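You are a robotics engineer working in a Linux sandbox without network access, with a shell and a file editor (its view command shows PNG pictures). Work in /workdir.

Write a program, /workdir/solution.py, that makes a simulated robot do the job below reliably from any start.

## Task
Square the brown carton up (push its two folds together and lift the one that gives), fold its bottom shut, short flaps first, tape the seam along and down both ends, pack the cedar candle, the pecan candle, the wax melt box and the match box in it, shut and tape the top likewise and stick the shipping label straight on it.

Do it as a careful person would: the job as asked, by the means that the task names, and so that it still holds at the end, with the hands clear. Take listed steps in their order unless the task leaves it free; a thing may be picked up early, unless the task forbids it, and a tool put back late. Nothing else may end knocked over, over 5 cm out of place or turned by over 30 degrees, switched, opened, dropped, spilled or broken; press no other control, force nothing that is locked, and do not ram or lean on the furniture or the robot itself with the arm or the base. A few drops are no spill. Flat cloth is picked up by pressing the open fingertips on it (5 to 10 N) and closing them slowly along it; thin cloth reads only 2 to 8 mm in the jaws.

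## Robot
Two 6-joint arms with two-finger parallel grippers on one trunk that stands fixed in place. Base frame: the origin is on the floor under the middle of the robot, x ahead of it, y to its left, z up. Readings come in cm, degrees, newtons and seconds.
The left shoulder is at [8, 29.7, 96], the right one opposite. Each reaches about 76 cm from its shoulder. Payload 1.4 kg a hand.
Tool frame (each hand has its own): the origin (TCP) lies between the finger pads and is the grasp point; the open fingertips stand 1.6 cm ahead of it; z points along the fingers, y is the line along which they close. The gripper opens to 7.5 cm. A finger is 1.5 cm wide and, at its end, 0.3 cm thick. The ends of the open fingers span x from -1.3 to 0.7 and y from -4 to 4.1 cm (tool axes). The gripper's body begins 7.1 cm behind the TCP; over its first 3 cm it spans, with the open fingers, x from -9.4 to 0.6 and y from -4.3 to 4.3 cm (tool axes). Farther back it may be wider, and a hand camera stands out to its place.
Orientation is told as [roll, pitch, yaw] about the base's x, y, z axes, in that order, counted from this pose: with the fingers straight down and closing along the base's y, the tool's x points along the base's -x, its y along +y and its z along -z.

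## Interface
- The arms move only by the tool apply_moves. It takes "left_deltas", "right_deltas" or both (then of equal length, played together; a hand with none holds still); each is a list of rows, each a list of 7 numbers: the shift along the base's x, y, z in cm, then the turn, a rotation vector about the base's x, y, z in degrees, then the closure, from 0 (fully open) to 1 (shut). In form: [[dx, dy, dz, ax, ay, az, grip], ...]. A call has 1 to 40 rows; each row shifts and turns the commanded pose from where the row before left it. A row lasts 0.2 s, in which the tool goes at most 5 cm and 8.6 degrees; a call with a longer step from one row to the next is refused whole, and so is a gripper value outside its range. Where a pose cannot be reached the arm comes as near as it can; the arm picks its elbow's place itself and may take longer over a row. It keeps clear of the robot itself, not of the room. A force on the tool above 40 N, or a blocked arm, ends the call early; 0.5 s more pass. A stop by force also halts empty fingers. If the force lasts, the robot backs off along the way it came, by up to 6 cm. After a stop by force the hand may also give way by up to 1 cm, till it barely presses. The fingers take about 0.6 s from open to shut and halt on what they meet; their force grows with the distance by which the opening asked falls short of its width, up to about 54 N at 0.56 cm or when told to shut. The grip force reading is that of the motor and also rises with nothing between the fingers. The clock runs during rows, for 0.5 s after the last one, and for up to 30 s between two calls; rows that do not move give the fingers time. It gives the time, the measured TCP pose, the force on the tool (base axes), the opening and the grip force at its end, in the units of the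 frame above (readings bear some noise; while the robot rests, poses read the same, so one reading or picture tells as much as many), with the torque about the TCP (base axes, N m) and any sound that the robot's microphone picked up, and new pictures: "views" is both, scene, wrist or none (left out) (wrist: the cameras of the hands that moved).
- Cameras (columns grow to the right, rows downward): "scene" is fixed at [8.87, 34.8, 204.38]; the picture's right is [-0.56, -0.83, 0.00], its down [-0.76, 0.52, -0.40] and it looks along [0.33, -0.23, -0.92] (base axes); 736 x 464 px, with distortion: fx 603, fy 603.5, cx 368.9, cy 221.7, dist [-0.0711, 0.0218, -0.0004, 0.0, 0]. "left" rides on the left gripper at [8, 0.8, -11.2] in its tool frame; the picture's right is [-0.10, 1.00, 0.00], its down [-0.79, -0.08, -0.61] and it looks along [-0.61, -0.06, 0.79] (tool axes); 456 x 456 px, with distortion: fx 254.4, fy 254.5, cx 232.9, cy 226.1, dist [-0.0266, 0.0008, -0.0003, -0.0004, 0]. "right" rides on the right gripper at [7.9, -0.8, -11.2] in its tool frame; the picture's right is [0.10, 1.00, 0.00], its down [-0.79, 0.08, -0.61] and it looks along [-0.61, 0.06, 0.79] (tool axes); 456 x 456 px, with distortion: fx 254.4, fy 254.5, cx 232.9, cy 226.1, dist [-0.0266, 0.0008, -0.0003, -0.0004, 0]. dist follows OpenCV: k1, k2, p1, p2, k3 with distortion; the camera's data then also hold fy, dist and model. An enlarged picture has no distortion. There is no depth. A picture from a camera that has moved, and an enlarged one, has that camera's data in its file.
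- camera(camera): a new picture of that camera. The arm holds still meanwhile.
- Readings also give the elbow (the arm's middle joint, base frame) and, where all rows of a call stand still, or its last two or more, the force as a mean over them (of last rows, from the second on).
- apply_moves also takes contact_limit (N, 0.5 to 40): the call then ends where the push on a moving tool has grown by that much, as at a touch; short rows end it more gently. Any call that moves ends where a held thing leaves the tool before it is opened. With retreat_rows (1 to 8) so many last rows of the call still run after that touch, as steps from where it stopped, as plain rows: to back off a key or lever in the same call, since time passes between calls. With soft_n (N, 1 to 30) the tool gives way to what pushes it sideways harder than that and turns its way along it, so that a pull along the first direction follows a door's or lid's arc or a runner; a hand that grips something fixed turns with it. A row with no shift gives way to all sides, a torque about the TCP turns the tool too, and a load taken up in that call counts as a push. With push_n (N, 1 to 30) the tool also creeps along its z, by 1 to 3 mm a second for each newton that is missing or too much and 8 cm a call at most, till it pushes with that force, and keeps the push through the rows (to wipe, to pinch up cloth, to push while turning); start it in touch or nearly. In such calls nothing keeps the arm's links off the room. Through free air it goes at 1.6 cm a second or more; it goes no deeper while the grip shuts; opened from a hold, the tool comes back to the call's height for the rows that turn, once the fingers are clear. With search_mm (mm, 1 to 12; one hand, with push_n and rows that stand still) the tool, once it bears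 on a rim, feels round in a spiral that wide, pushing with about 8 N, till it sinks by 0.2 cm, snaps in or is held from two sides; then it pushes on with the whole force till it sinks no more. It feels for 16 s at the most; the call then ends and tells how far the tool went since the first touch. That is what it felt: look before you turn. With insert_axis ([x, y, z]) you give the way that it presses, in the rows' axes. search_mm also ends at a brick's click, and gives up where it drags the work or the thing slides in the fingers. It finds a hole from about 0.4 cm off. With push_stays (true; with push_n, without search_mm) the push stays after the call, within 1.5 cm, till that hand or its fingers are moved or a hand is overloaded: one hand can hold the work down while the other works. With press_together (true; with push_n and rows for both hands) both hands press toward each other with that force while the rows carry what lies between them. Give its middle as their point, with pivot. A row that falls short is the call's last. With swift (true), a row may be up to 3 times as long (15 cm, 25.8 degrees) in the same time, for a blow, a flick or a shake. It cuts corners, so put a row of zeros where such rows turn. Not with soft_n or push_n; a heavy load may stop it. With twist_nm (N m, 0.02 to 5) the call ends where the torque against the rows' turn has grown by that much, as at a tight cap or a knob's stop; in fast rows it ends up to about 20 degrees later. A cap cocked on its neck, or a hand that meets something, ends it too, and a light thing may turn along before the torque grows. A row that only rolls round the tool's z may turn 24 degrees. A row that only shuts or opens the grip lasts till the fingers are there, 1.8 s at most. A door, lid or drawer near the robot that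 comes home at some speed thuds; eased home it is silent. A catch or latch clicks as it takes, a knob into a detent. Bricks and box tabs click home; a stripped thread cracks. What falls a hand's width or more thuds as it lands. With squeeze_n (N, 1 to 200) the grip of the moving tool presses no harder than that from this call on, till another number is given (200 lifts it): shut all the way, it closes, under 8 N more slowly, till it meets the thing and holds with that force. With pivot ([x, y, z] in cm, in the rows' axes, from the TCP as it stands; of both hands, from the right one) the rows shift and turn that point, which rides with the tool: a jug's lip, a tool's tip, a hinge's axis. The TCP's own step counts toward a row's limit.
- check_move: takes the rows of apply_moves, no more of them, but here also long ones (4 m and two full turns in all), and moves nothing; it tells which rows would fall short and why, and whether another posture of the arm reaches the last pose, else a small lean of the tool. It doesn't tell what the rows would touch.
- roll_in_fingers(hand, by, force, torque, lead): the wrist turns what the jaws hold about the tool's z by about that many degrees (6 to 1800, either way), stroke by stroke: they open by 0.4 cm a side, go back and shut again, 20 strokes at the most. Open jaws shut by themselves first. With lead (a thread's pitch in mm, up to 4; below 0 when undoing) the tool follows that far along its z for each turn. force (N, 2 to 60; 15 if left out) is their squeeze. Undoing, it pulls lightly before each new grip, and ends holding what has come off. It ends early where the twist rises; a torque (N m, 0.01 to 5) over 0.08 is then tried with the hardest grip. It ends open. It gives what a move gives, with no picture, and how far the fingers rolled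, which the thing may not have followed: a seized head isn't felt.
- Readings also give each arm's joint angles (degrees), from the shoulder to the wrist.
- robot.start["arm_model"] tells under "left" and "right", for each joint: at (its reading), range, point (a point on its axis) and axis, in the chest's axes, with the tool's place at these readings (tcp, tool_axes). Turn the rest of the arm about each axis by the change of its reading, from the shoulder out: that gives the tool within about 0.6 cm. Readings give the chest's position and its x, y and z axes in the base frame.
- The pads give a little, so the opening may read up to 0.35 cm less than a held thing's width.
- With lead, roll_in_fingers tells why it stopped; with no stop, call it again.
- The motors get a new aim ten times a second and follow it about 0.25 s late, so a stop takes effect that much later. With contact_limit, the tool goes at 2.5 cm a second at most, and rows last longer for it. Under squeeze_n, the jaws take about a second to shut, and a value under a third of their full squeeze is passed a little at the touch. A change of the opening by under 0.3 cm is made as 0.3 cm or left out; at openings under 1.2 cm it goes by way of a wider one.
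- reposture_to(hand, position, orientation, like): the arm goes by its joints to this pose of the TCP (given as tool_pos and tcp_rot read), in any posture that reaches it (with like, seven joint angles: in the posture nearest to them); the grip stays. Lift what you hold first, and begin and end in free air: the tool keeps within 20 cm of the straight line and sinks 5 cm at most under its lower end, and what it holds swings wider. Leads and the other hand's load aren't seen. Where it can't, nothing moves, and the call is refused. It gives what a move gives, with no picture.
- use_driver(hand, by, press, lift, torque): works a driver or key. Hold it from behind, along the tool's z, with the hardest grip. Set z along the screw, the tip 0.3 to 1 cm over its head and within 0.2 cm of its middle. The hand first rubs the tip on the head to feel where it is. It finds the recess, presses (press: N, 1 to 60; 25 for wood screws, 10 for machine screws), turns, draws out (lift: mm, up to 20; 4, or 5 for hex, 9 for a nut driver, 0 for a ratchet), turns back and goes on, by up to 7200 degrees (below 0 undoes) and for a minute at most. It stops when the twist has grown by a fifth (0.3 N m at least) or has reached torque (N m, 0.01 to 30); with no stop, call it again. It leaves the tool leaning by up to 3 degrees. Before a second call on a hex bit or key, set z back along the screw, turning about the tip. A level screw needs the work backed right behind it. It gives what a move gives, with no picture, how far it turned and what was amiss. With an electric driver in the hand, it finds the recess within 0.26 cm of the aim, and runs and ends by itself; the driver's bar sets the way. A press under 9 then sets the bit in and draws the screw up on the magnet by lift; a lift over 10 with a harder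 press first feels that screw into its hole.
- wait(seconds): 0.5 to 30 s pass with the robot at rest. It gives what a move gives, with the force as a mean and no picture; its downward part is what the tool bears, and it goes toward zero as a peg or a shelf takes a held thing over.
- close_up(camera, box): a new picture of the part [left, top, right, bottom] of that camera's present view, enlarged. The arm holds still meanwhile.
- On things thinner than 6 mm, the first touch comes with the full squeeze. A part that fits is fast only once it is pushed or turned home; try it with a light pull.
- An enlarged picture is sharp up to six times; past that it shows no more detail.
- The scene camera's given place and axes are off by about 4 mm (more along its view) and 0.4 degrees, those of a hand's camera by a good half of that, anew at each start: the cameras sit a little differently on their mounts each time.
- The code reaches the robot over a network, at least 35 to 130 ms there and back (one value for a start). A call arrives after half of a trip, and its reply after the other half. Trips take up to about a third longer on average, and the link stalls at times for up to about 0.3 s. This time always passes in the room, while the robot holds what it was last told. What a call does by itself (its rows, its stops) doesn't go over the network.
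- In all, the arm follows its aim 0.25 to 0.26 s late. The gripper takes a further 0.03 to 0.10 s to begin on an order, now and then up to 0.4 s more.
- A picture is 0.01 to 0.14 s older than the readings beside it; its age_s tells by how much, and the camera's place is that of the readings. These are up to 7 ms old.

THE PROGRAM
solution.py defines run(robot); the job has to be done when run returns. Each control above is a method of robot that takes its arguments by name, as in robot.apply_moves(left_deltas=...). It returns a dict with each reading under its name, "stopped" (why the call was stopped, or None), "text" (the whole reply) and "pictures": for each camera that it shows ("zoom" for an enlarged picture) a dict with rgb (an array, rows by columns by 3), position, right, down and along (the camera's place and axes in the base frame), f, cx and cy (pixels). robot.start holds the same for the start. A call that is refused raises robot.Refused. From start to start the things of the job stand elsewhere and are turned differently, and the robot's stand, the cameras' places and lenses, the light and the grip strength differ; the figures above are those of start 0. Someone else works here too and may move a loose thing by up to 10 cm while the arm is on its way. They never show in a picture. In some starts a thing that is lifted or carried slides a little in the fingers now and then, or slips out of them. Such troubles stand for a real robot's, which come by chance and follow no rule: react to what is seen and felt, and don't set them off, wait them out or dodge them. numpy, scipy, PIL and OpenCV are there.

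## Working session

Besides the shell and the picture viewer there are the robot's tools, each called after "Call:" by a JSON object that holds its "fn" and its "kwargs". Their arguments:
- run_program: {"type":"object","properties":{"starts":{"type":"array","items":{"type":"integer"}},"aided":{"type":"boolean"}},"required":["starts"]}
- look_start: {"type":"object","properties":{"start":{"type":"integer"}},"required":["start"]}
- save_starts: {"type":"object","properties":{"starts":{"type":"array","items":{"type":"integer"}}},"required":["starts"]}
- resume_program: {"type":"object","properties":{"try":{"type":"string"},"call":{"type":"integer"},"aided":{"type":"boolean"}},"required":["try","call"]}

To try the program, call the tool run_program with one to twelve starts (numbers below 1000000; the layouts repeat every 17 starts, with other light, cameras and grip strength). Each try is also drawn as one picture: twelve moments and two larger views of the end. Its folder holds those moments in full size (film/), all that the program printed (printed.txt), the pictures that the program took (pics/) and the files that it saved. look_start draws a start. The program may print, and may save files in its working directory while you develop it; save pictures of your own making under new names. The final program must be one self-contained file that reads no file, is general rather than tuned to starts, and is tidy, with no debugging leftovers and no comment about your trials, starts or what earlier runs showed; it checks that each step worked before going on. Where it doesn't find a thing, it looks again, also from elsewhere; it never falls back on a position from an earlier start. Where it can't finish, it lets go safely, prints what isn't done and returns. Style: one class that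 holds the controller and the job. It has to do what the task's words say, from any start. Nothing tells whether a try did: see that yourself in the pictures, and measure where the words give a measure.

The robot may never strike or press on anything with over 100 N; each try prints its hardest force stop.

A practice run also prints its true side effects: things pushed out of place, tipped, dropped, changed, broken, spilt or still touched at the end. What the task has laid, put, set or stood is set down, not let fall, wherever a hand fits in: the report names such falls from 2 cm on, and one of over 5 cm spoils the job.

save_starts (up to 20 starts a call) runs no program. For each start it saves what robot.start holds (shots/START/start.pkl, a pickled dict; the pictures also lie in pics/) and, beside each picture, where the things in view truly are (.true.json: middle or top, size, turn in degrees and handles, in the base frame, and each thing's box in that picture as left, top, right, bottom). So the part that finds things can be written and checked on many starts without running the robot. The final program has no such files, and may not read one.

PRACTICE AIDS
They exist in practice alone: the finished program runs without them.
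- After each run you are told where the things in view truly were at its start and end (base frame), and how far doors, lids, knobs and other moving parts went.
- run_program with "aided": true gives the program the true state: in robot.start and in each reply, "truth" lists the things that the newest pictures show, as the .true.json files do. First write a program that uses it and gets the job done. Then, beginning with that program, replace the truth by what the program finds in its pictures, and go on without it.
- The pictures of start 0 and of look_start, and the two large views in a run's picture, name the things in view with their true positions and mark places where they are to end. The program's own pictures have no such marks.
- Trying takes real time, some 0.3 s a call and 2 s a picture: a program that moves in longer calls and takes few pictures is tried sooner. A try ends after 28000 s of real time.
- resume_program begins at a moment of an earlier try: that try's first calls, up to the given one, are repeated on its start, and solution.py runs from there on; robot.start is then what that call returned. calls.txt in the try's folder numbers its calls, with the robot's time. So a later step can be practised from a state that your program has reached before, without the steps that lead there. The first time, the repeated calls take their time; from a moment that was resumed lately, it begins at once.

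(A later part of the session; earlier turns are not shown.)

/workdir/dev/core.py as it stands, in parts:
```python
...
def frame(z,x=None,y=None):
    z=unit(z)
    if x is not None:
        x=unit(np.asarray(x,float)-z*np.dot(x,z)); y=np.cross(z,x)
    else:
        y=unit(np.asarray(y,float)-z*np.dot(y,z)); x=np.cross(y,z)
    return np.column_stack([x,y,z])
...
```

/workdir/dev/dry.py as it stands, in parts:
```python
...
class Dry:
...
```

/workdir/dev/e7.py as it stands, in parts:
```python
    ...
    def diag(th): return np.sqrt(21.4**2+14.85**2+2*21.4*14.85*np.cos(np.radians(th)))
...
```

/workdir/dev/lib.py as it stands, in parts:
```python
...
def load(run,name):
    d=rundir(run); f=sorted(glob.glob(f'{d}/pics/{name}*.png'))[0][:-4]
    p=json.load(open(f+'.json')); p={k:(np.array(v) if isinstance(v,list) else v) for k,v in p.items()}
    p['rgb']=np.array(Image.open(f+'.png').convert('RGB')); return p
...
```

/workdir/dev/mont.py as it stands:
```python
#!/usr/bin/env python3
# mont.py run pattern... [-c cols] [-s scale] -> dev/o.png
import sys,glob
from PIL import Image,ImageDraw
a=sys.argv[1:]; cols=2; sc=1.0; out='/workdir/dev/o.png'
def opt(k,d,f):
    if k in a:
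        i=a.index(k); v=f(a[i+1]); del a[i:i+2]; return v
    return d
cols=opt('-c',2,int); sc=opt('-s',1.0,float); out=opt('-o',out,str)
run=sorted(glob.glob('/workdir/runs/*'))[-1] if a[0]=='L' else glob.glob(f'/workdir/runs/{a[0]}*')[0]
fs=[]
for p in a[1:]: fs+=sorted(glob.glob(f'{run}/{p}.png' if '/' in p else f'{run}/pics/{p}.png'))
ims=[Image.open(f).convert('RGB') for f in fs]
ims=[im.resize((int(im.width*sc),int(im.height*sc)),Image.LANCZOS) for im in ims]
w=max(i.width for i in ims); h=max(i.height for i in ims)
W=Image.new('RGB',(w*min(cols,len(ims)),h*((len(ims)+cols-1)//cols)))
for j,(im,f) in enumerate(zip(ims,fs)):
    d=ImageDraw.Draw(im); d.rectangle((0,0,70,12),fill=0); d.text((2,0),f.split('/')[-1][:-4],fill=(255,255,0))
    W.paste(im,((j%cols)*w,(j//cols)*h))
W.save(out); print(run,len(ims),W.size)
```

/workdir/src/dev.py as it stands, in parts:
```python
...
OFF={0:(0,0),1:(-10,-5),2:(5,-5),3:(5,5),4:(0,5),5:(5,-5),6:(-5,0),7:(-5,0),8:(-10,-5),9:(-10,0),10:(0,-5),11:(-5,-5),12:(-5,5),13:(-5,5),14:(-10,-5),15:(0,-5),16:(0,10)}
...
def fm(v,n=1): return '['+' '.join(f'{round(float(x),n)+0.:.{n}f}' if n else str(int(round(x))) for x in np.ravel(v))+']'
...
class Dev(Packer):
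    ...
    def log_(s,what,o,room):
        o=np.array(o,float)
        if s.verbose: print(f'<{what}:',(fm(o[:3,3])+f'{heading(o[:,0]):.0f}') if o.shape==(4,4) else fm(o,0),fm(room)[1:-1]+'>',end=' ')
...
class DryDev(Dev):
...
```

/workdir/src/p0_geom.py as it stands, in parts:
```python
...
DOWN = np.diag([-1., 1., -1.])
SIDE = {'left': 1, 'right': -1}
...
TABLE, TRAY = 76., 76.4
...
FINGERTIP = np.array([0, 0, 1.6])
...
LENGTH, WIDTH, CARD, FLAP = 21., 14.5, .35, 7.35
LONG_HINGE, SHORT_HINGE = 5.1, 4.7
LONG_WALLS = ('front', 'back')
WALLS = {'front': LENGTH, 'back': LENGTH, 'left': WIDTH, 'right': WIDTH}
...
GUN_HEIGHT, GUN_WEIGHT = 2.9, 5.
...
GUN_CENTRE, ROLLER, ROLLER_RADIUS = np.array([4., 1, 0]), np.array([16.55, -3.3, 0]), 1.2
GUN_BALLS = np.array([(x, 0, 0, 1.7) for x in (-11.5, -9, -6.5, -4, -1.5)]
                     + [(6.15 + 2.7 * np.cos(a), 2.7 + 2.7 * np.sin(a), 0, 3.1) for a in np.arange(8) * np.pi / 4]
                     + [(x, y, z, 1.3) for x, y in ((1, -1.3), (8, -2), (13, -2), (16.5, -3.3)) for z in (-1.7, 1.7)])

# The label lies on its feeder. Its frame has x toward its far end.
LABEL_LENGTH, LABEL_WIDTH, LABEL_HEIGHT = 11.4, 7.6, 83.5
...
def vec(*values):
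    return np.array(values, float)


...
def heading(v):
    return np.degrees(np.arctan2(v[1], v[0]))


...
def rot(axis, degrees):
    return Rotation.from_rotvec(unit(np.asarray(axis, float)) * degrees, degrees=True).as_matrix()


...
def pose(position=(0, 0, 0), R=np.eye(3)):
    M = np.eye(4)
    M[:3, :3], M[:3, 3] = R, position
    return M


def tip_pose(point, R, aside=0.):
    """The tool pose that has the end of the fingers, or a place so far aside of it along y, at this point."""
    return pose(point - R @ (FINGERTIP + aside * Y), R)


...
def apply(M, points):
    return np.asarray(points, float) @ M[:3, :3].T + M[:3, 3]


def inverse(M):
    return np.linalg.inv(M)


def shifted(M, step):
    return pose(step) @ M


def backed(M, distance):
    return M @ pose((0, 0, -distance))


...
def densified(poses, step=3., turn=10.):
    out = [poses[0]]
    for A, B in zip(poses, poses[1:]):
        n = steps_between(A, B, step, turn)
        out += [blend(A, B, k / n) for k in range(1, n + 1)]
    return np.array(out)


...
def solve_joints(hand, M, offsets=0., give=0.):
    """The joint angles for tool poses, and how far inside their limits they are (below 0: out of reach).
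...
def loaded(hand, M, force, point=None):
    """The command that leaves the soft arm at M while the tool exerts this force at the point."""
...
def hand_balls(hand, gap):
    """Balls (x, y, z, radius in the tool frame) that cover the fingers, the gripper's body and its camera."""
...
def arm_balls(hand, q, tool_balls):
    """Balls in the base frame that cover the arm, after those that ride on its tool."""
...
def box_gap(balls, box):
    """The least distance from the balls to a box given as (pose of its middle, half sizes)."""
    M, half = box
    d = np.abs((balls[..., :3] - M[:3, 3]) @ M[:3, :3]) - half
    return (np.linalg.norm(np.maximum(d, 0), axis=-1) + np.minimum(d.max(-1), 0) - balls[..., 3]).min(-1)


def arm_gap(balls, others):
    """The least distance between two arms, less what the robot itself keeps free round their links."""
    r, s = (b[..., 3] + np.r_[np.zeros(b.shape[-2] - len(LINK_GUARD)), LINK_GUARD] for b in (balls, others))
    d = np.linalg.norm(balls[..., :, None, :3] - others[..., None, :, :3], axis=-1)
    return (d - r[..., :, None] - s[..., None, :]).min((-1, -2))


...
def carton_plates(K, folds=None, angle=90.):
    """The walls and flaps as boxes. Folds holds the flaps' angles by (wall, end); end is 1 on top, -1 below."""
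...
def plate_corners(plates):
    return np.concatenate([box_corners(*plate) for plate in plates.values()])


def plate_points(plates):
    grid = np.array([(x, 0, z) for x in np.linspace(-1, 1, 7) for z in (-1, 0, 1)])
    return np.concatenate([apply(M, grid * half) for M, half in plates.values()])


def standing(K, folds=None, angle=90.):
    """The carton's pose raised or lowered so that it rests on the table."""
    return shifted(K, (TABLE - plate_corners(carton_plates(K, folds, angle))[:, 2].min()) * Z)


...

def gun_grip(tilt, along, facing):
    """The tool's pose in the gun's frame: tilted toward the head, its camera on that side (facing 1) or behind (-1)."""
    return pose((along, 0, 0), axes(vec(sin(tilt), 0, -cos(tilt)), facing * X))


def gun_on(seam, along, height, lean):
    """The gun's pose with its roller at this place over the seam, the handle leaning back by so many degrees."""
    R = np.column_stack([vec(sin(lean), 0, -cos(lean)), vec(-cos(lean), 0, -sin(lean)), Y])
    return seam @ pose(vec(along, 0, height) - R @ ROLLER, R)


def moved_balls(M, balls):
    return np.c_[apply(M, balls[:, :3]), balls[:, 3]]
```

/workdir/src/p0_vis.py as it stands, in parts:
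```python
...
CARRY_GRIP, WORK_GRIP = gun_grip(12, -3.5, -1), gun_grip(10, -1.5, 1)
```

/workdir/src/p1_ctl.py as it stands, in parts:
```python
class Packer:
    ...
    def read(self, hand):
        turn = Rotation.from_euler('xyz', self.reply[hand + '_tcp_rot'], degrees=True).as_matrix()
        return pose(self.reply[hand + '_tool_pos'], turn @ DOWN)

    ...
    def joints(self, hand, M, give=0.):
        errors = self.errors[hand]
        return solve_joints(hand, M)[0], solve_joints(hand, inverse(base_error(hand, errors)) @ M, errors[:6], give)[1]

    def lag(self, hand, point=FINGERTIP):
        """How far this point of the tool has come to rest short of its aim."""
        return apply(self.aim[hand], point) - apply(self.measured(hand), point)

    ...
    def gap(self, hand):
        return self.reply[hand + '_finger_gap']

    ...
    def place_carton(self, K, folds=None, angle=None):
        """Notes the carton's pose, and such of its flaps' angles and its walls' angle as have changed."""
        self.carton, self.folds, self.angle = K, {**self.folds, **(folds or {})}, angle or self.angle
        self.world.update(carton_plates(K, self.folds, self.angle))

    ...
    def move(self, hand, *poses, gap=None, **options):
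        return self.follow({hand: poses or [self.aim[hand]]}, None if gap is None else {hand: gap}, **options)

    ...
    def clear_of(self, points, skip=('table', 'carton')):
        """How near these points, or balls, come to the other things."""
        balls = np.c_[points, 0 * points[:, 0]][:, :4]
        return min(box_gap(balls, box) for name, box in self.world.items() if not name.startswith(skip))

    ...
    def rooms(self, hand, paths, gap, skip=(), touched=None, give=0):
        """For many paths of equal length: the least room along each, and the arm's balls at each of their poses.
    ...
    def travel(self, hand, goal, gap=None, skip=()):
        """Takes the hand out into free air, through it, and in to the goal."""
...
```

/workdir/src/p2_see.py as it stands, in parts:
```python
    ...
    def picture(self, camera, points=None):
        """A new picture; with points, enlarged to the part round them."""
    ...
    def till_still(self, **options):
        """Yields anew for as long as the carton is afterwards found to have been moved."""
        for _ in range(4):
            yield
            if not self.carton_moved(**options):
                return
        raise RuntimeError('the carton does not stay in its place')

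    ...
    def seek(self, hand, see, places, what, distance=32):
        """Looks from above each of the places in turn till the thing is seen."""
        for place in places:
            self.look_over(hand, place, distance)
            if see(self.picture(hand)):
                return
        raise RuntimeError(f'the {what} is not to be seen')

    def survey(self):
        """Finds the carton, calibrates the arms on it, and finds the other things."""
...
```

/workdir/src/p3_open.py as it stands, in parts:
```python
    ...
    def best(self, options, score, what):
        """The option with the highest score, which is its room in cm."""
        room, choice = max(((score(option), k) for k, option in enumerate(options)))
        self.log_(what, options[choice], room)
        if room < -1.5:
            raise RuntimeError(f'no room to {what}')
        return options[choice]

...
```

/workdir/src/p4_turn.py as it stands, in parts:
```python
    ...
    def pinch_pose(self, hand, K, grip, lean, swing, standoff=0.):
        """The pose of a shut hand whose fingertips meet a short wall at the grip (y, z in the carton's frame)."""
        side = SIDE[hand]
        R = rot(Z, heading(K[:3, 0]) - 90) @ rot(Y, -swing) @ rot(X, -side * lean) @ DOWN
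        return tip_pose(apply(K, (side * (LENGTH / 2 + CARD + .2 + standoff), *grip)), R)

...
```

Call:
{"fn": "resume_program", "kwargs": {"try": "056_start5", "call": 87, "aided": true}}

```text
start 5: the program ran to its end; ended at 334 s after 102 calls; force stops 0; side effects: none; picture: runs/057_start5/film.png
truly, at the start (base frame, cm): brown carton middle [46.2, 3.0, 76.2], turned -92.0 degrees; cedar candle middle [62.0, 29.4, 78.3], turned -91.0 degrees; brown carton inside top [41.7, 3.2, 83.6], turned -92.0 degrees; pecan candle middle [54.0, 20.6, 78.3], turned -91.0 degrees; wax melt box middle [62.0, 20.4, 77.8], turned -91.0 degrees; match box middle [54.0, 29.7, 77.5], turned -91.0 degrees; shipping label middle [49.3, -35.9, 83.5], turned -118.0 degrees; brown carton back bottom flap middle [36.8, -11.1, 77.1], turned to 0.0 degrees (shut 90.0, open 0.0); brown carton back wall middle [45.6, -11.5, 77.1], turned to 178.0 degrees (shut 90.0, open 0.0); brown carton front bottom flap middle [37.5, 3.4, 76.2], turned to 0.0 degrees (shut 90.0, open 0.0); brown carton left bottom flap middle [38.0, 6.6, 76.8], turned to 0.0 degrees (shut 90.0, open 0.0); brown carton left wall middle [46.3, 6.3, 76.8], turned to 2.0 degrees (shut 90.0, open 0.0); brown carton back top flap middle [54.3, -11.8, 77.1], turned to 0.0 degrees (shut 90.0, open 0.0); brown carton front top flap middle [55.0, 2.6, 76.2], turned to 0.0 degrees (shut 90.0, open 0.0); brown carton left top flap middle [54.7, 5.9, 76.8], turned to 0.0 degrees (shut 90.0, open 0.0); teal t-shirt middle [49.1, 63.9, 79.1], its own corners (two of the hem, then the upper outer ends) [[45.9, 62.8, 76.9], [48.5, 62.2, 76.1], [54.9, 55.3, 76.1], [46.4, 73.9, 76.2]], the middle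 of its top edge [53.4, 65.6, 76.2], 21% lying open
truly, at the end (base frame, cm): brown carton middle [38.6, 0.2, 88.4], turned -135.0 degrees; cedar candle middle [62.0, 29.4, 78.3], turned -91.0 degrees; brown carton inside top [43.8, -5.0, 92.9], turned -135.0 degrees; pecan candle middle [54.0, 20.6, 78.3], turned -91.0 degrees; wax melt box middle [62.0, 20.4, 77.8], turned -91.0 degrees; match box middle [54.0, 29.7, 77.5], turned -91.0 degrees; shipping label middle [49.3, -35.9, 83.5], turned -118.0 degrees; brown carton back bottom flap middle [46.9, -8.5, 95.9], turned to 47.8 degrees (shut 90.0, open 0.0); brown carton right bottom flap middle [38.8, -10.1, 93.1], turned to 89.5 degrees (shut 90.0, open 0.0); brown carton front bottom flap middle [40.6, -1.8, 95.8], turned to 50.3 degrees (shut 90.0, open 0.0); brown carton left bottom flap middle [48.6, -0.1, 93.1], turned to 90.1 degrees (shut 90.0, open 0.0); brown carton right wall middle [36.1, -12.7, 88.4], turned to 88.8 degrees (shut 90.0, open 0.0); brown carton back wall middle [48.9, -10.5, 88.4], turned to 91.2 degrees (shut 90.0, open 0.0); brown carton left wall middle [51.3, 2.4, 88.4], turned to 88.8 degrees (shut 90.0, open 0.0); brown carton back top flap middle [48.8, -10.4, 79.6], turned to 1.7 degrees (shut 90.0, open 0.0); brown carton front top flap middle [38.6, 0.2, 79.6], turned to 0.9 degrees (shut 90.0, open 0.0)
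truly, parts that move: brown carton back bottom flap turns from 90 (shut) to 0 (open) degrees: 0 at the start, 0 to 90.3 on the way, 47.8 at the end; brown carton back wall turns from 90 (shut) to 0 (open) degrees: 178 at the start, 91.2 to 178 on the way, 91.2 at the end; brown carton front bottom flap turns from 90 (shut) to 0 (open) degrees: 0 at the start, -2.5 to 90.3 on the way, 50.3 at the end; brown carton left bottom flap turns from 90 (shut) to 0 (open) degrees: 0 at the start, 0 to 172 on the way, 90.1 at the end; brown carton left wall turns from 90 (shut) to 0 (open) degrees: 2 at the start, 2 to 88.8 on the way, 88.8 at the end; brown carton back top flap turns from 90 (shut) to 0 (open) degrees: 0 at the start, -0.4 to 7.4 on the way, 1.7 at the end; brown carton front top flap turns from 90 (shut) to 0 (open) degrees: 0 at the start, -1.9 to 8.3 on the way, 0.9 at the end; brown carton left top flap turns from 90 (shut) to 0 (open) degrees: 0 at the start, 0 to 0 on the way, 0 at the end
0 |r [41.5 -8.7 100.5] F[0 0 9] lb106 w87 K[45.9 -3.9 88.4] x46
#128 16 |r [42.9 -7.1 100.2] F[-1 -2 8] lb105 rb18 w87 K[45.9 -4.0 88.4] x46
#130 33 |r [44.3 -5.8 99.3] F[-1 -1 6] lb105 rb35 w87 K[45.9 -4.0 88.4] x46
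#132 50 |r [45.3 -4.7 97.5] F[-1 1 5] lb105 rb56 w87 K[45.7 -4.1 88.6] x46
#134 67 |r [45.6 -4.2 94.0] F[0 0 2] lb93 rb86 w87 K[45.1 -4.5 89.0] x46 tilt[0.07 0.01 -1.00]
#136 84 |r [45.4 -4.3 90.8] F[-1 -1 2] lb90 rb106 w87 K[44.8 -4.7 88.4] x46
#138 saw q0.60/1 lb92 rb55 err[0.6 0.5 0.1]0,-0 | lb90 rb55 w87 K[44.8 -4.7 88.4] x46

@foldright=138 t246 <crease right: [4 0 12 180] -0.1 1.2> #142 saw q0.58/1 lb92 rb55 err[0.6 0.5 0.1]0,-0 | lb90 rb55 w87 K[44.8 -4.7 88.4] x46
#145 astride |r [41.9 -13.4 89.4] F[1 0 4] g6.0 lb90 rb128 w87 K[44.8 -4.7 88.4] x46
#147 pinched |r [40.9 -14.3 88.3] F[2 0 2] g0.9 lb90 rb172 w88 K[44.5 -4.4 88.4] x47
#150 saw q0.62/1 lb92 rb92 err[0.6 0.5 0.0]1,-0 | lb90 rb93 w87 K[43.8 -5.5 88.4] x43

@creaseright=150 t267 <fold front left: [0 0 5 12 0] 1.1 0.6> #154 saw q0.64/1 lb92 rb92 err[0.6 0.5 0.0]1,-0 | lb90 rb93 w87 K[43.9 -5.5 88.4] x44
#157 0 |l [41.9 -2.2 100.5] F[-2 1 12] fb5 lb90 rb93 w87 K[43.9 -5.5 88.4] x44
#159 16 |l [43.3 -3.7 100.2] F[-2 1 12] fb18 lb90 rb93 w87 K[44.1 -5.7 88.4] x44
#161 33 |l [44.6 -5.1 99.0] F[0 0 10] fb39 lb90 rb93 w87 K[43.8 -5.4 88.4] x44
#163 50 |l [45.2 -5.6 95.0] F[1 2 4] fb80 ft7 lb90 rb93 w87 K[42.7 -4.2 88.8] x44 tilt[0.00 0.07 -1.00]
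#165 67 |l [45.9 -6.4 93.1] F[0 0 6] fb90 ft8 lb90 rb93 w87 K[43.0 -4.7 88.4] x44
#167 84 |l [46.6 -7.2 93.1] F[-2 2 8] bt7 fb90 lb90 rb93 w87 K[43.7 -5.3 88.4] x44
#169 saw q0.58/1 lb92 rb92 fb47 err[0.7 0.5 0.0]0,0 | fb50 lb90 rb90 w87 K[43.5 -5.1 88.4] x44

@foldfront=169 t303 <fold back right: [-6 300 5 5 0] -1.3 -0.1> #174 saw q0.56/1 lb92 rb92 fb47 err[0.7 0.5 0.0]0,0 | fb50 lb90 rb90 w87 K[43.5 -5.1 88.4] x44
#177 0 |r [45.5 -10.5 101.0] F[-2 -1 13] bb3 fb50 lb90 rb90 w87 K[43.5 -5.2 88.4] x44
#179 16 |r [43.9 -8.8 100.7] F[-1 -3 14] bb18 fb50 lb90 rb90 w87 K[43.4 -5.0 88.4] x44
#181 33 |r [41.2 -6.8 97.9] F[-1 2 7] bb56 bt4 fb50 lb90 rb90 w87 K[43.3 -5.4 88.5] x45
#183 50 |r [40.4 -6.2 96.4] F[1 0 5] bb70 fb50 lb90 rb90 w87 K[43.3 -5.4 88.6] x45
#185 67 |r [40.4 -5.7 94.7] F[1 0 3] bb84 fb50 lb90 rb90 w87 K[43.4 -5.4 88.5] x45
#187 84 |r [40.6 -5.5 93.8] F[-1 -3 8] bb90 fb50 lb90 rb90 w88 K[43.5 -5.3 88.4] x45
#189 saw q0.56/1 lb92 rb92 fb47 bb49 err[0.6 0.5 0.0]1,-0 | bb48 fb50 lb90 rb90 w89 K[43.7 -5.1 88.4] x45

@foldback=189 t334
```

```bash
cd /workdir && head -18 runs/057_start5/printed.txt | cut -c1-160; python3 dev/mont.py 057 'film/*' -c 4 -s 0.45; ls runs/057_start5/film | tr '\n' ' '
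```

```text
<fold left left: [-4 150 5 20 0] 0.6 0.6> #91 saw q0.55/1  err[0.6 0.5 0.1]0,-0 | w85 K[45.8 -4.0 88.4] x45
#94 0 |l [60.0 2.7 100.3] F[-1 3 8] w85 K[45.9 -4.1 88.4] x45
#96 16 |l [58.7 1.4 100.1] F[2 2 10] bt3 lb15 w85 K[46.0 -4.2 88.4] x45
#98 33 |l [57.0 -0.6 98.9] F[-1 1 8] bt4 lb38 w86 K[46.2 -4.5 88.4] x45
#100 50 |l [55.6 -1.7 96.5] F[-2 1 4] bt4 lb62 w87 K[46.0 -4.4 88.4] x45
#102 67 |l [54.9 -2.1 94.5] F[0 3 4] lb76 w87 K[45.9 -4.2 88.4] x44
#104 84 |l [54.9 -2.2 93.7] F[-1 2 5] lb87 w87 K[45.9 -4.3 88.4] x44
#106 saw q0.55/1 lb45 err[0.7 0.5 0.1]1,-0 | lb44 w87 K[45.9 -4.3 88.4] x44

@foldleft=106 t197 <crease left: [1 35 0 180] -0.2 -81.4> #111 saw q0.45/2 lb45 err[0.7 0.6 0.0]1,1 | lb44 w87 K[45.8 -4.3 88.4] x44
#114 astride |l [52.0 3.9 90.1] F[2 -1 4] g6.0 lb124 w87 K[45.8 -4.2 88.4] x44
#116 pinched |l [52.2 4.8 89.9] F[2 0 4] g0.7 lb172 w87 K[45.2 -4.6 88.4] x47
#120 saw q0.48/2 lb92 err[0.6 0.6 0.1]2,0 | lb106 w87 K[45.8 -3.9 88.4] x46

@creaseleft=120 t217 <fold right right: [0 0 5 12 0] 0.1 1.1> #123 saw q0.51/1 lb92 err[0.7 0.5 0.1]-0,0 | lb106 w87 K[45.8 -3.9 88.4] x46
#126 0 |r [41.5 -8.7 100.5] F[0 0 9] lb106 w87 K[45.9 -3.9 88.4] x46
#128 16 |r [42.9 -7.1 100.2] F[-1 -2 8] lb105 rb18 w87 K[45.9 -4.0 88.4] x46
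#130 33 |r [44.3 -5.8 99.3] F[-1 -1 6] lb105 rb35 w87 K[45.9 -4.0 88.4] x46
/workdir/runs/057_start5 12 (1152, 540)
00_127s.png 01_140s.png 02_159s.png 03_171s.png 04_191s.png 05_203s.png 06_229s.png 07_243s.png 08_280s.png 09_296s.png 10_329s.png 11_334s.png 
```

View /workdir/runs/057_start5/film.png

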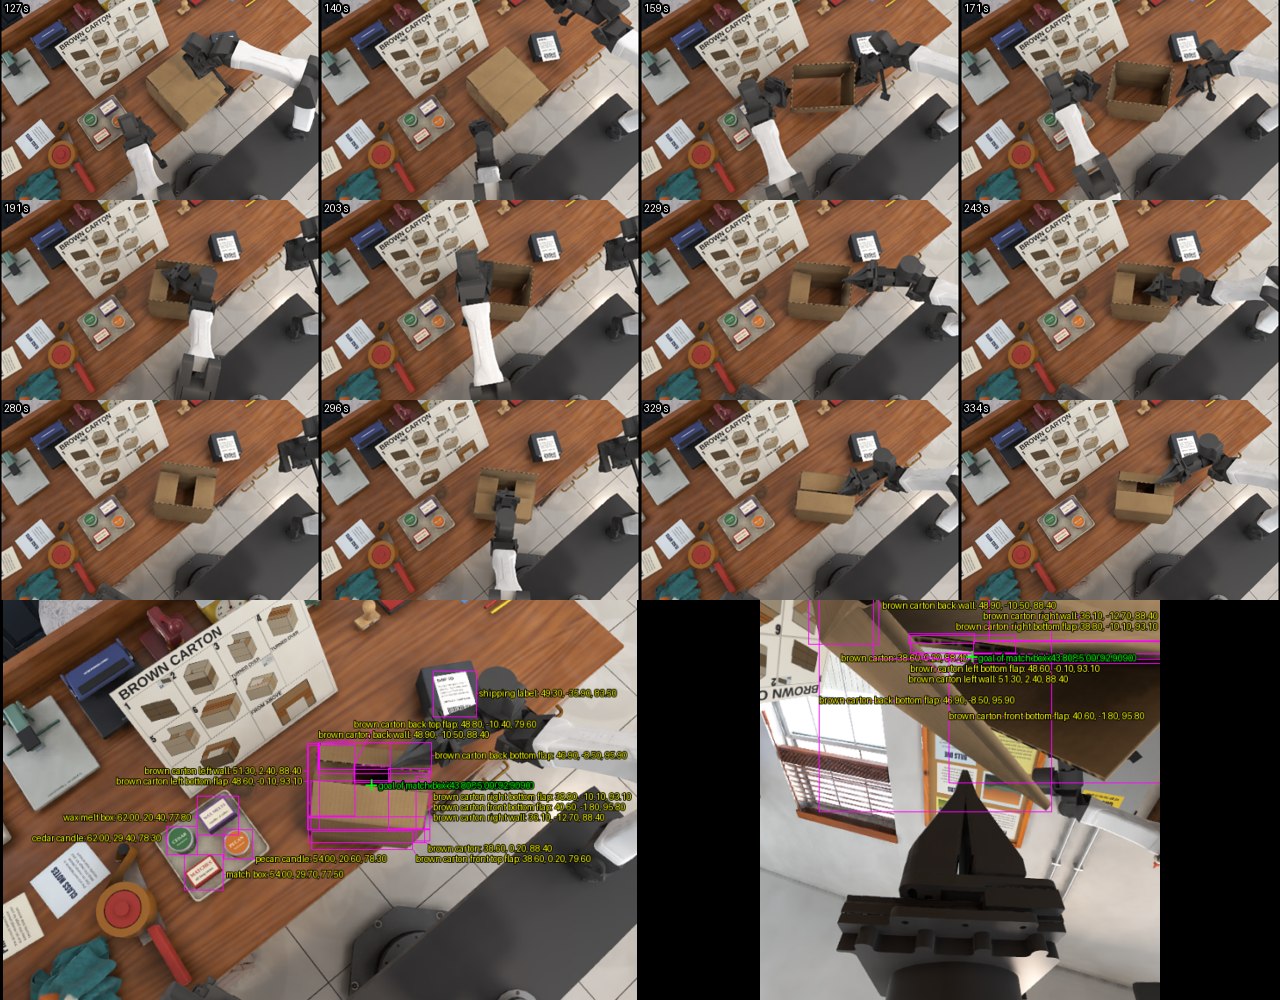

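```bash
cd /workdir && python3 - <<'EOF'
p='src/p0_geom.py'; s=open(p).read()
s=s.replace('''# The label lies on its feeder.''','''# The roller's way round the seam: along it, above it, the gun's lean, and the push along the seam and down.
UP_THE_WALL = [(-12.05, -5.5, 10, 7, 0), (-12.05, 0, 8, 7, 0), (-11.7, .85, 3, 6, 4), (-10.85, 1.2, -8, 2, 7), (-6, 1.2, -25, 2, 7)]
TO_THE_END = [(3, 1.2, -40, 1, 7), (10.85, 1.2, -52, 2, 6), (11.7, .85, -52, -3, 5), (12.05, 0, -52, -6, 2), (12.05, -5.5, -52, -6, 2)]
CUT = [(12.05, -5.5, -40, -3, 2), (13.5, -5.5, -25, 0, 3), (16, -5.5, -10, 0, 3), (18, -1, -10, 0, 0)]

# The label lies on its feeder.''')
s=s.replace('''def gun_grip(''','''def seam_frame(K, end):
    """The pose of the middle of the seam at this end: x along it, z out of the carton."""
    return K @ pose((0, 0, end * (LONG_HINGE + CARD / 2)), np.diag([1., end, end]))


def gun_grip(''')
open(p,'w').write(s)
EOF
cat > src/p6_gun.py <<'EOF'

    # ---- handling the tape gun

    def place_gun(self, H):
        self.gun = H
        self.world['gun head'] = (H @ pose((8.5, 1.7, 0)), vec(9.3, 6.3, GUN_HEIGHT))
        self.world['gun handle'] = (H @ pose((-6.5, 0, 0)), vec(6.5, 1.3, 1.5))

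    def hold_gun(self, grip):
        """Notes that the left hand has this pose in the gun's frame."""
        self.grip = grip
        self.weight['left'] = (GUN_WEIGHT, apply(inverse(grip), GUN_CENTRE))
        self.load['left'] = moved_balls(inverse(grip), GUN_BALLS)

    def take_gun(self, grip):
        self.seek('left', self.see_gun, [self.gun[:3, 3]], 'tape gun', 36)
        self.travel('left', backed(self.gun @ grip, 9), gap=4.5)
        if self.pics: self.picture('left')
        at = self.gun @ grip
        self.move('left', backed(at, 4), step=1.5)
        self.move('left', shifted(at, self.lag('left')), step=1.5)
        self.move('left', gap=0, hold=3, squeeze_n=200)
        if not 1.6 < self.gap('left') < 3 and not self.dry:
            raise RuntimeError('the gun is not in the hand')
        if self.pics: self.picture('left')
        del self.world['gun head'], self.world['gun handle']
        self.hold_gun(grip)
        self.move('left', shifted(at, 7 * Z), step=1.2)

    def lay_gun(self, H):
        at = H @ self.grip
        self.travel('left', shifted(at, 7 * Z))
        self.move('left', shifted(at, 2 * Z), step=1.5)
        at = shifted(at, self.lag('left') * (1, 1, 0))
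        self.move('left', at, step=.7)
        self.weight['left'] = (0., np.zeros(3))
        self.move('left', at, step=.7)
        self.move('left', gap=4.5, hold=3)
        self.load['left'] = np.zeros((0, 4))
        self.move('left', backed(at, 9))
        self.place_gun(H)

    def gun_room(self, H, grip):
        """How much room the gun has when it lies there, and the hand that takes it with this grip."""
        return min(self.clear_of(moved_balls(H, GUN_BALLS), ('table', 'gun')),
                   self.room('left', [backed(H @ grip, 9), H @ grip, shifted(H @ grip, 7 * Z)], 4.5, ('arm', 'gun', 'table')))

    def gun_rest(self):
        """A place near the table's edge where the gun lies so that either grip reaches it."""
        room = lambda H: min(2, self.gun_room(H, CARRY_GRIP), self.gun_room(H, WORK_GRIP)) + .02 * (H[0, 3] - self.edge)
        return self.best([pose((self.edge + x, self.gun_home[1, 3] + aside, TABLE + GUN_HEIGHT), rot(Z, yaw)) for x in (2, 4, 7, 10)
                          for aside in (0, 2, 4, 6, 8) for yaw in (-15, -22, -29, -36, -43)], room, 'lay the gun down')

    # ---- taping

    def roller_pose(self, seam, along, height, lean, forward=0., down=0.):
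        """The left hand's command that has the gun's roller at this place by the seam, pushing along it and down."""
        H = gun_on(seam, along, height, lean)
        return loaded('left', H @ self.grip, forward * seam[:3, 0] - down * Z, apply(H, ROLLER))

    def holding_poses(self, seam, astride):
        """Ways for the right hand to press the carton down: astride the seam, or beside it. Each from above it to down on it."""
        if astride:
            styles = [((along, 0), rot(Y, -lean) @ DOWN @ rot(Z, roll)) for along in (-5, -6.5) for lean in (20, 30, 40) for roll in (0, 180)]
        else:
            styles = [((along, -5.5), rot(Z, off) @ rot(Y, -lean) @ DOWN @ rot(Z, roll)) for along in (0, -2, -4)
                      for off in (30, 45, 60, 75) for lean in (40, 50, 60) for roll in range(0, 360, 45)]
        return np.array([[seam @ tip_pose(vec(*place, height), R) for height in (7.5 if astride else 3, 0)] for place, R in styles])

    def holding(self, seam, astride):
        """The best of these ways while the gun is at work, and its room."""
        paths = self.holding_poses(seam, astride)
        room, balls = self.rooms('right', paths, 3 * astride, ['carton'], give=8)
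        guns = [gun_on(seam, *point[:3]) @ WORK_GRIP for point in (UP_THE_WALL * (not astride) + TO_THE_END)]
        tool = np.vstack([hand_balls('left', 2.2), moved_balls(inverse(WORK_GRIP), GUN_BALLS)])
        for other in arm_balls('left', solve_joints('left', densified(guns, 5, 30))[0], tool):
            live = room > -2
            room[live] = np.minimum(room[live], arm_gap(balls[live, 1], other))
        score = np.minimum(room, 1.5) - .05 * np.abs(apply(inverse(seam), apply(paths[:, 1], FINGERTIP) if False else paths[:, 1, :3, 3])[:, 0])
        return paths[score.argmax()], room[score.argmax()]
EOF
cat > dev/w1.py <<'EOF'
exec(open('/workdir/dev/dry.py').read().split("if __name__")[0])
ns={}
import time
for i in map(int,sys.argv[1:]):
    r=Dry(i); c=DryDev(r); c.verbose=False; c.survey(); print('layout',i,OFF[i],'label',fm(c.label[:2,3],0),'tray',fm(c.world['tray'][0][:2,3],0))
    c.hold_gun(WORK_GRIP)
    for k in [k for k in c.world if k.startswith(('gun','carton'))]: del c.world[k]
    for end in (-1,1):
        folds={(w,e):90 for w in WALLS for e in {-1,end}}
        for az in (35,42,50):
          print('end',end,'az',az)
          for x in (40,44,48,52):
            o=''
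            for y in (6,2,-2,-6):
                K=standing(pose((x,y,0),rot(Z,az)@np.diag([1.,end,end])),folds); S=seam_frame(K,end)
                g=[gun_on(S,*p[:3])@WORK_GRIP for p in UP_THE_WALL+TO_THE_END+CUT]
                a=c.rooms('left',[g],2.2,['carton'],give=5)[0][0]
                o+=f' | {a:4.1f} {c.holding(S,True)[1]:4.1f} {c.holding(S,False)[1]:4.1f}'
            print(x,o)
EOF
time python3 dev/w1.py 0
```

```text
layout 0 (0, 0) label [51 -30] tray [54 30]
end -1 az 35
40  |  3.5  2.6  2.2 |  4.3  2.6  2.3 |  4.3  2.6  1.7 |  4.3  2.6  1.9
44  |  3.6  2.6  2.4 |  4.7  2.6  2.4 |  5.7  2.6  1.9 |  6.8  2.6  1.8
48  | -16.2  2.6  2.3 | -9.8  2.6  1.8 | -8.2  2.6  2.2 | -11.0  2.6  1.5
52  | -72.0  2.6  1.6 | -66.1  2.6  2.2 | -64.5  2.6  1.7 | -67.2  2.6  1.6
end -1 az 42
40  |  4.6  2.6  1.5 |  5.4  2.6  1.9 |  5.1  2.6  1.7 |  4.4  2.6  2.0
44  |  4.8  2.6  1.8 |  5.9  2.6  2.2 |  7.0  2.6  1.8 |  6.5  2.6  2.1
48  |  4.9  2.6  2.2 |  5.9  2.6  1.9 |  7.0  2.6  1.6 |  8.0  2.6  1.9
52  | -19.0  2.6  1.6 | -12.1  2.6  1.6 | -9.5  2.6  1.6 | -11.1  2.6  2.1
end -1 az 50
40  |  5.8  2.6  1.8 |  5.4  2.6  1.6 |  4.7  2.6  1.6 |  4.2  2.6  2.0
44  |  6.1  2.6  1.6 |  7.3  2.6  1.6 |  6.8  2.6  2.1 |  6.3  2.6  1.8
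48  |  6.3  2.6  1.6 |  7.4  2.6  1.6 |  8.6  2.6  1.7 |  7.8  2.6  1.6
52  |  6.2  2.6  2.3 |  6.2  2.6  2.0 |  6.2  2.6  1.7 |  6.2  2.6  1.5
end 1 az 35
40  |  0.8  2.6  1.8 |  0.8  2.6  1.8 |  0.8  2.6  2.2 |  0.8  2.6  1.9
44  |  3.6  2.6  2.2 |  3.8  2.6  1.9 |  3.8  2.6  1.6 |  3.8  2.6  1.8
48  |  3.3  2.6  2.2 |  3.3  2.6  1.8 |  3.3  2.6  1.9 |  3.3  2.6  1.6
52  | -43.8  2.6  2.3 | -38.1  2.6  1.9 | -36.9  2.6  1.9 | -39.8  2.6  2.1
end 1 az 42
40  |  0.8  2.6  1.7 |  0.8  2.6  1.9 |  0.8  2.6  1.6 |  0.8  2.6  1.5
44  |  3.2  2.6  1.9 |  3.8  2.6  1.9 |  3.8  2.6  1.5 |  3.8  2.6  1.5
48  |  3.2  2.6  1.9 |  3.8  2.6  1.9 |  3.8  2.6  1.6 |  3.8  2.6  1.5
52  |  0.9  2.6  1.6 |  0.9  2.6  1.7 |  0.9  2.6  2.2 |  0.9  2.6  1.5
end 1 az 50
40  |  1.1  2.6  1.9 |  1.1  2.6  1.7 |  1.1  2.6  1.6 |  1.1  2.6  1.8
44  |  2.3  2.6  1.9 |  3.8  2.6  1.6 |  3.8  2.6  1.7 |  3.8  2.6  2.1
48  |  2.0  2.6  1.6 |  3.8  2.6  1.6 |  3.8  2.6  1.8 |  3.8  2.6  1.8
52  |  2.1  2.6  2.3 |  2.1  2.6  1.7 |  2.1  2.6  1.6 |  2.1  2.6  1.7
real	0m32.910s
user	0m30.338s
sys	0m1.777s
```

```bash
cd /workdir && python3 - <<'EOF'
p='src/p6_gun.py'; s=open(p).read()
i=s.index('    def holding_poses')
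s=s[:i]+'''    def holding(self, seam, astride):
        """The right hand's poses above the flaps and pressing on them, astride the seam or beside it, clear of the gun."""
        if astride:
            styles = [((along, 0), rot(Y, -lean) @ DOWN @ rot(Z, roll)) for along in (-5, -6.5) for lean in (30, 20, 40) for roll in (0, 180)]
        else:
            styles = [((along, -5.5), rot(Z, off) @ rot(Y, -lean) @ DOWN @ rot(Z, roll)) for along in (-1, -3, -5)
                      for lean in (40, 50, 60) for off in (30, 45, 60, 75) for roll in range(0, 360, 45)]
        paths = np.array([[seam @ tip_pose(vec(*place, height), R) for height in (7.5 if astride else 3, 0)] for place, R in styles])
        room, balls = self.rooms('right', paths, 3 * astride, ['carton'], give=8)
        guns = [gun_on(seam, *point[:3]) @ WORK_GRIP for point in UP_THE_WALL * (not astride) + TO_THE_END]
        for other in self.balls('left', solve_joints('left', densified(guns, 4, 30))[0]):
            room[room > -2] = np.minimum(room[room > -2], arm_gap(balls[room > -2, 1], other))
        self.log_('hold', np.minimum(room, 2).argmax(), room.max())
        if room.max() < 0:
            raise RuntimeError('no room to hold the flaps down')
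        return paths[np.minimum(room, 2).argmax()]

    def hold_flaps(self, end, astride):
        """Presses the long flaps shut with the right hand, and the carton onto the table."""
        for _ in self.till_still():
            above, down = self.holding(seam_frame(self.carton, end), astride)
            self.travel('right', above, gap=7.5 * astride)
        above, down = self.holding(seam_frame(self.carton, end), astride)
        self.move('right', above, step=1)
        down = shifted(down, self.lag('right') * (.7, .7, 0))
        for height, gap, push in ((3, 7.5, 5), (1.5, 5, 14), (0, 3, 18)) if astride else ((0, 0, 4), (0, 0, 18)):
            self.move('right', loaded('right', shifted(down, height * Z), -push * Z), gap=gap, step=.6)
        self.place_carton(self.carton, {(wall, end): 90 for wall in LONG_WALLS})

    def work_place(self, end):
        """Where the carton stands, with this end up, so that the hands can fold and tape it."""
        folds = {(wall, -1): 90 * (end > 0) for wall in WALLS}
        gun = np.vstack([hand_balls('left', 2.2), moved_balls(inverse(WORK_GRIP), GUN_BALLS)])
        things = [box for name, box in self.world.items() if not name.startswith(('carton', 'gun'))]

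        def room(K):
            plates = carton_plates(K, folds)
            guns = np.array([gun_on(seam_frame(K, end), *point[:3]) @ WORK_GRIP for point in UP_THE_WALL + TO_THE_END + CUT])
            q, margin = self.joints('left', guns, 5)
            taping = min(margin.min() / 5, *(box_gap(arm_balls('left', q, gun), box).min() for box in things))
            pinching = [self.room(hand, [self.pinch_pose(hand, K, (0, 0), 40, 15 + 20 * SIDE[hand], 3)], 0, ('arm', 'table', 'carton'))
                        for hand in SIDE]
            support = plate_corners(plates)[:, 0].min() - self.edge + 2
            return (min(3, self.clear_of(plate_points(plates)), support, taping, *pinching)
                    - .04 * np.linalg.norm(K[:2, 3] - (45, -2)) - .02 * abs(heading(K[:, 0]) - 45))
        return self.best([standing(pose((x, y, 0), rot(Z, yaw) @ np.diag([1., end, end])), folds) for x in range(39, 52, 2)
                          for y in range(-10, 11, 3) for yaw in (45, 52)], room, 'work on the carton')
'''
open(p,'w').write(s)
EOF
cat > dev/w1.py <<'EOF'
exec(open('/workdir/dev/dry.py').read().split("if __name__")[0])
ns={}
import time
for i in map(int,sys.argv[1:]):
    r=Dry(i); c=DryDev(r); c.survey(); print('\nlayout',i,OFF[i],'label',fm(c.label[:2,3],0),'tray',fm(c.world['tray'][0][:2,3],0),end=' ')
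    for end in (-1,1): c.work_place(end)
    c.gun_rest(); print(fm([c.gun_room(c.gun,g) for g in (CARRY_GRIP,WORK_GRIP)]),end='')
EOF
time python3 dev/w1.py $(seq 0 16) | sed 's/work on the carton://g; s/lay the gun down/gun/'
```

```text
layout 0 (0, 0) label [51 -30] tray [54 30] < [43.0 -1.0 88.5]52 2.3> < [45.0 -7.0 81.3]52 2.7> <gun: [32.0 46.8 78.9]-43 2.0> [3.1 -38.3]
layout 1 (-10, -5) label [41 -34] tray [44 25] < [39.0 -1.0 88.5]52 2.6> < [41.0 -1.0 81.3]52 0.7> <gun: [22.0 47.8 78.9]-43 2.0> [3.1 -38.1]
layout 2 (5, -5) label [54 -29] tray [59 26] < [45.0 -1.0 88.5]52 -2.5> Traceback (most recent call last):
  File "/workdir/dev/w1.py", line 6, in <module>
    for end in (-1,1): c.work_place(end)
                       ~~~~~~~~~~~~^^^^^
  File "<string>", line 1542, in work_place
  File "<string>", line 1164, in best
RuntimeError: no room to work on the carton

real	0m5.923s
user	0m5.790s
sys	0m0.167s
```

```bash
cd /workdir && python3 - <<'EOF'
p='src/p6_gun.py'; s=open(p).read()
s=s.replace('''            pinching = [self.room(hand, [self.pinch_pose(hand, K, (0, 0), 40, 15 + 20 * SIDE[hand], 3)], 0, ('arm', 'table', 'carton'))
                        for hand in SIDE]
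''','''            pinching = [self.rooms(hand, [[self.pinch_pose(hand, K, (0, 2 * end), 32, swing, 2)] for swing in (0, 20, 40, 55)], 0,
                                   ('table', 'carton'), give=5)[0].max() for hand in SIDE]
''')
s=s.replace('''            return (min(3, self.clear_of(plate_points(plates)), support, taping, *pinching)''','''            self.terms = (self.clear_of(plate_points(plates)), support, taping, *pinching); self.roomf = room
            return (min(3, self.clear_of(plate_points(plates)), support, taping, *pinching)''')
open(p,'w').write(s)
p='dev/w1.py'; s=open(p).read()
s=s.replace("c.work_place(end)","K=c.work_place(end); c.roomf(K); print(fm(c.terms),end=' ')").replace("; print(fm([c.gun_room(c.gun,g) for g in (CARRY_GRIP,WORK_GRIP)]),end='')","")
open(p,'w').write(s)
EOF
time python3 dev/w1.py $(seq 0 16) | sed 's/work on the carton://g; s/lay the gun down/gun/'
```

```text
layout 0 (0, 0) label [51 -30] tray [54 30] < [45.0 -1.0 88.5]45 3.0> [6.8 4.2 5.8 6.6 9.0] < [45.0 -1.0 81.3]45 3.0> [6.6 4.2 3.8 4.1 6.3] <gun: [32.0 46.8 78.9]-43 2.0> 
layout 1 (-10, -5) label [41 -34] tray [44 25] < [39.0 -1.0 88.5]52 2.6> [3.2 8.5 4.3 9.0 9.0] < [41.0 -1.0 81.3]52 0.7> [1.0 10.5 2.1 4.6 4.0] <gun: [22.0 47.8 78.9]-43 2.0> 
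layout 2 (5, -5) label [54 -29] tray [59 26] < [49.0 -1.0 88.5]45 2.8> [4.6 3.2 5.8 6.5 9.0] < [49.0 -1.0 81.3]52 2.7> [4.3 3.5 3.8 4.3 8.0] <gun: [37.0 46.6 78.9]-43 2.0> 
layout 3 (5, 5) label [54 -24] tray [59 36] < [49.0 -1.0 88.5]45 2.8> [3.8 3.2 5.8 6.5 9.0] < [49.0 -1.0 81.3]45 2.8> [3.8 3.2 3.8 3.8 7.2] <gun: [37.0 57.5 78.9]-43 2.0> 
layout 4 (0, 5) label [49 -24] tray [54 35] < [45.0 -1.0 88.5]45 3.0> [5.0 4.2 5.8 6.6 9.0] < [45.0 -1.0 81.3]45 3.0> [5.0 4.2 3.8 5.5 5.8] <gun: [32.0 52.5 78.9]-43 2.0> 
layout 5 (5, -5) label [49 -36] tray [58 25] < [49.0 -1.0 88.5]45 2.8> [4.2 3.2 5.8 6.5 9.0] < [49.0 -1.0 81.3]52 2.7> [3.8 3.5 3.5 4.1 8.0] <gun: [37.0 48.0 78.9]-43 1.6> 
layout 6 (-5, 0) label [46 -27] tray [46 30] < [43.0 -1.0 88.5]45 2.9> [3.8 7.2 5.8 6.6 9.0] < [43.0 -1.0 81.3]45 2.9> [3.6 7.2 3.5 4.8 4.6] <gun: [32.0 51.2 78.9]-22 1.4> 
layout 7 (-5, 0) label [40 -34] tray [49 30] < [43.0 -1.0 88.5]45 2.9> [3.8 7.2 5.8 6.6 9.0] < [43.0 -1.0 81.3]45 2.9> [3.6 7.2 3.5 4.1 4.6] <gun: [27.0 52.5 78.9]-43 2.0> 
layout 8 (-10, -5) label [34 -35] tray [35 23] < [39.0 -4.0 88.5]52 2.6> [3.2 8.5 3.9 9.0 9.0] < [41.0 -1.0 81.3]52 0.7> [1.0 10.5 2.1 5.1 4.0] <gun: [30.0 44.9 78.9]-22 2.1> 
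layout 9 (-10, 0) label [39 -30] tray [42 30] < [39.0 -1.0 88.5]52 2.6> [3.2 8.5 4.3 9.0 9.0] < [41.0 -1.0 81.3]52 0.7> [1.0 10.5 2.1 4.7 4.0] <gun: [30.0 50.5 78.9]-15 2.0> 
layout 10 (0, -5) label [51 -30] tray [56 26] < [45.0 -1.0 88.5]45 3.0> [6.8 4.2 5.8 6.6 9.0] < [45.0 -1.0 81.3]45 3.0> [6.6 4.2 3.8 5.1 6.3] <gun: [32.0 47.6 78.9]-43 2.0> 
layout 11 (-5, -5) label [41 -34] tray [49 25] < [43.0 -1.0 88.5]45 2.9> [3.8 7.2 5.8 6.6 9.0] < [43.0 -1.0 81.3]45 2.9> [3.6 7.2 3.5 4.1 4.6] <gun: [27.0 43.8 78.9]-43 2.0> 
layout 12 (-5, 5) label [48 -23] tray [47 36] < [43.0 -1.0 88.5]45 2.9> [3.8 7.2 5.8 6.6 9.0] < [43.0 -1.0 81.3]45 2.9> [3.6 7.2 3.5 6.2 4.6] <gun: [35.0 55.5 78.9]-15 1.7> 
layout 13 (-5, 5) label [45 -26] tray [46 37] < [43.0 -1.0 88.5]45 2.9> [3.8 7.2 5.8 6.6 9.0] < [43.0 -1.0 81.3]45 2.9> [3.6 7.2 3.5 6.9 4.6] <gun: [27.0 55.8 78.9]-15 1.3> 
layout 14 (-10, -5) label [34 -33] tray [35 24] < [39.0 -4.0 88.5]52 2.6> [3.2 8.5 3.9 9.0 9.0] < [41.0 -1.0 81.3]52 0.7> [1.0 10.5 2.1 4.6 4.0] <gun: [27.0 45.8 78.9]-22 1.9> 
layout 15 (0, -5) label [47 -34] tray [45 26] < [45.0 -1.0 88.5]45 3.0> [5.1 4.2 5.8 6.6 9.0] < [45.0 -1.0 81.3]45 3.0> [4.9 4.2 3.8 5.6 6.3] <gun: [34.0 47.5 78.9]-22 0.8> 
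layout 16 (0, 10) label [51 -20] tray [54 40] < [45.0 2.0 88.5]45 2.8> [3.6 4.2 5.1 6.2 9.0] < [45.0 2.0 81.3]45 2.8> [3.6 4.2 3.8 6.7 6.3] <gun: [32.0 56.8 78.9]-43 2.0> 
real	0m42.640s
user	0m41.649s
sys	0m0.367s
```

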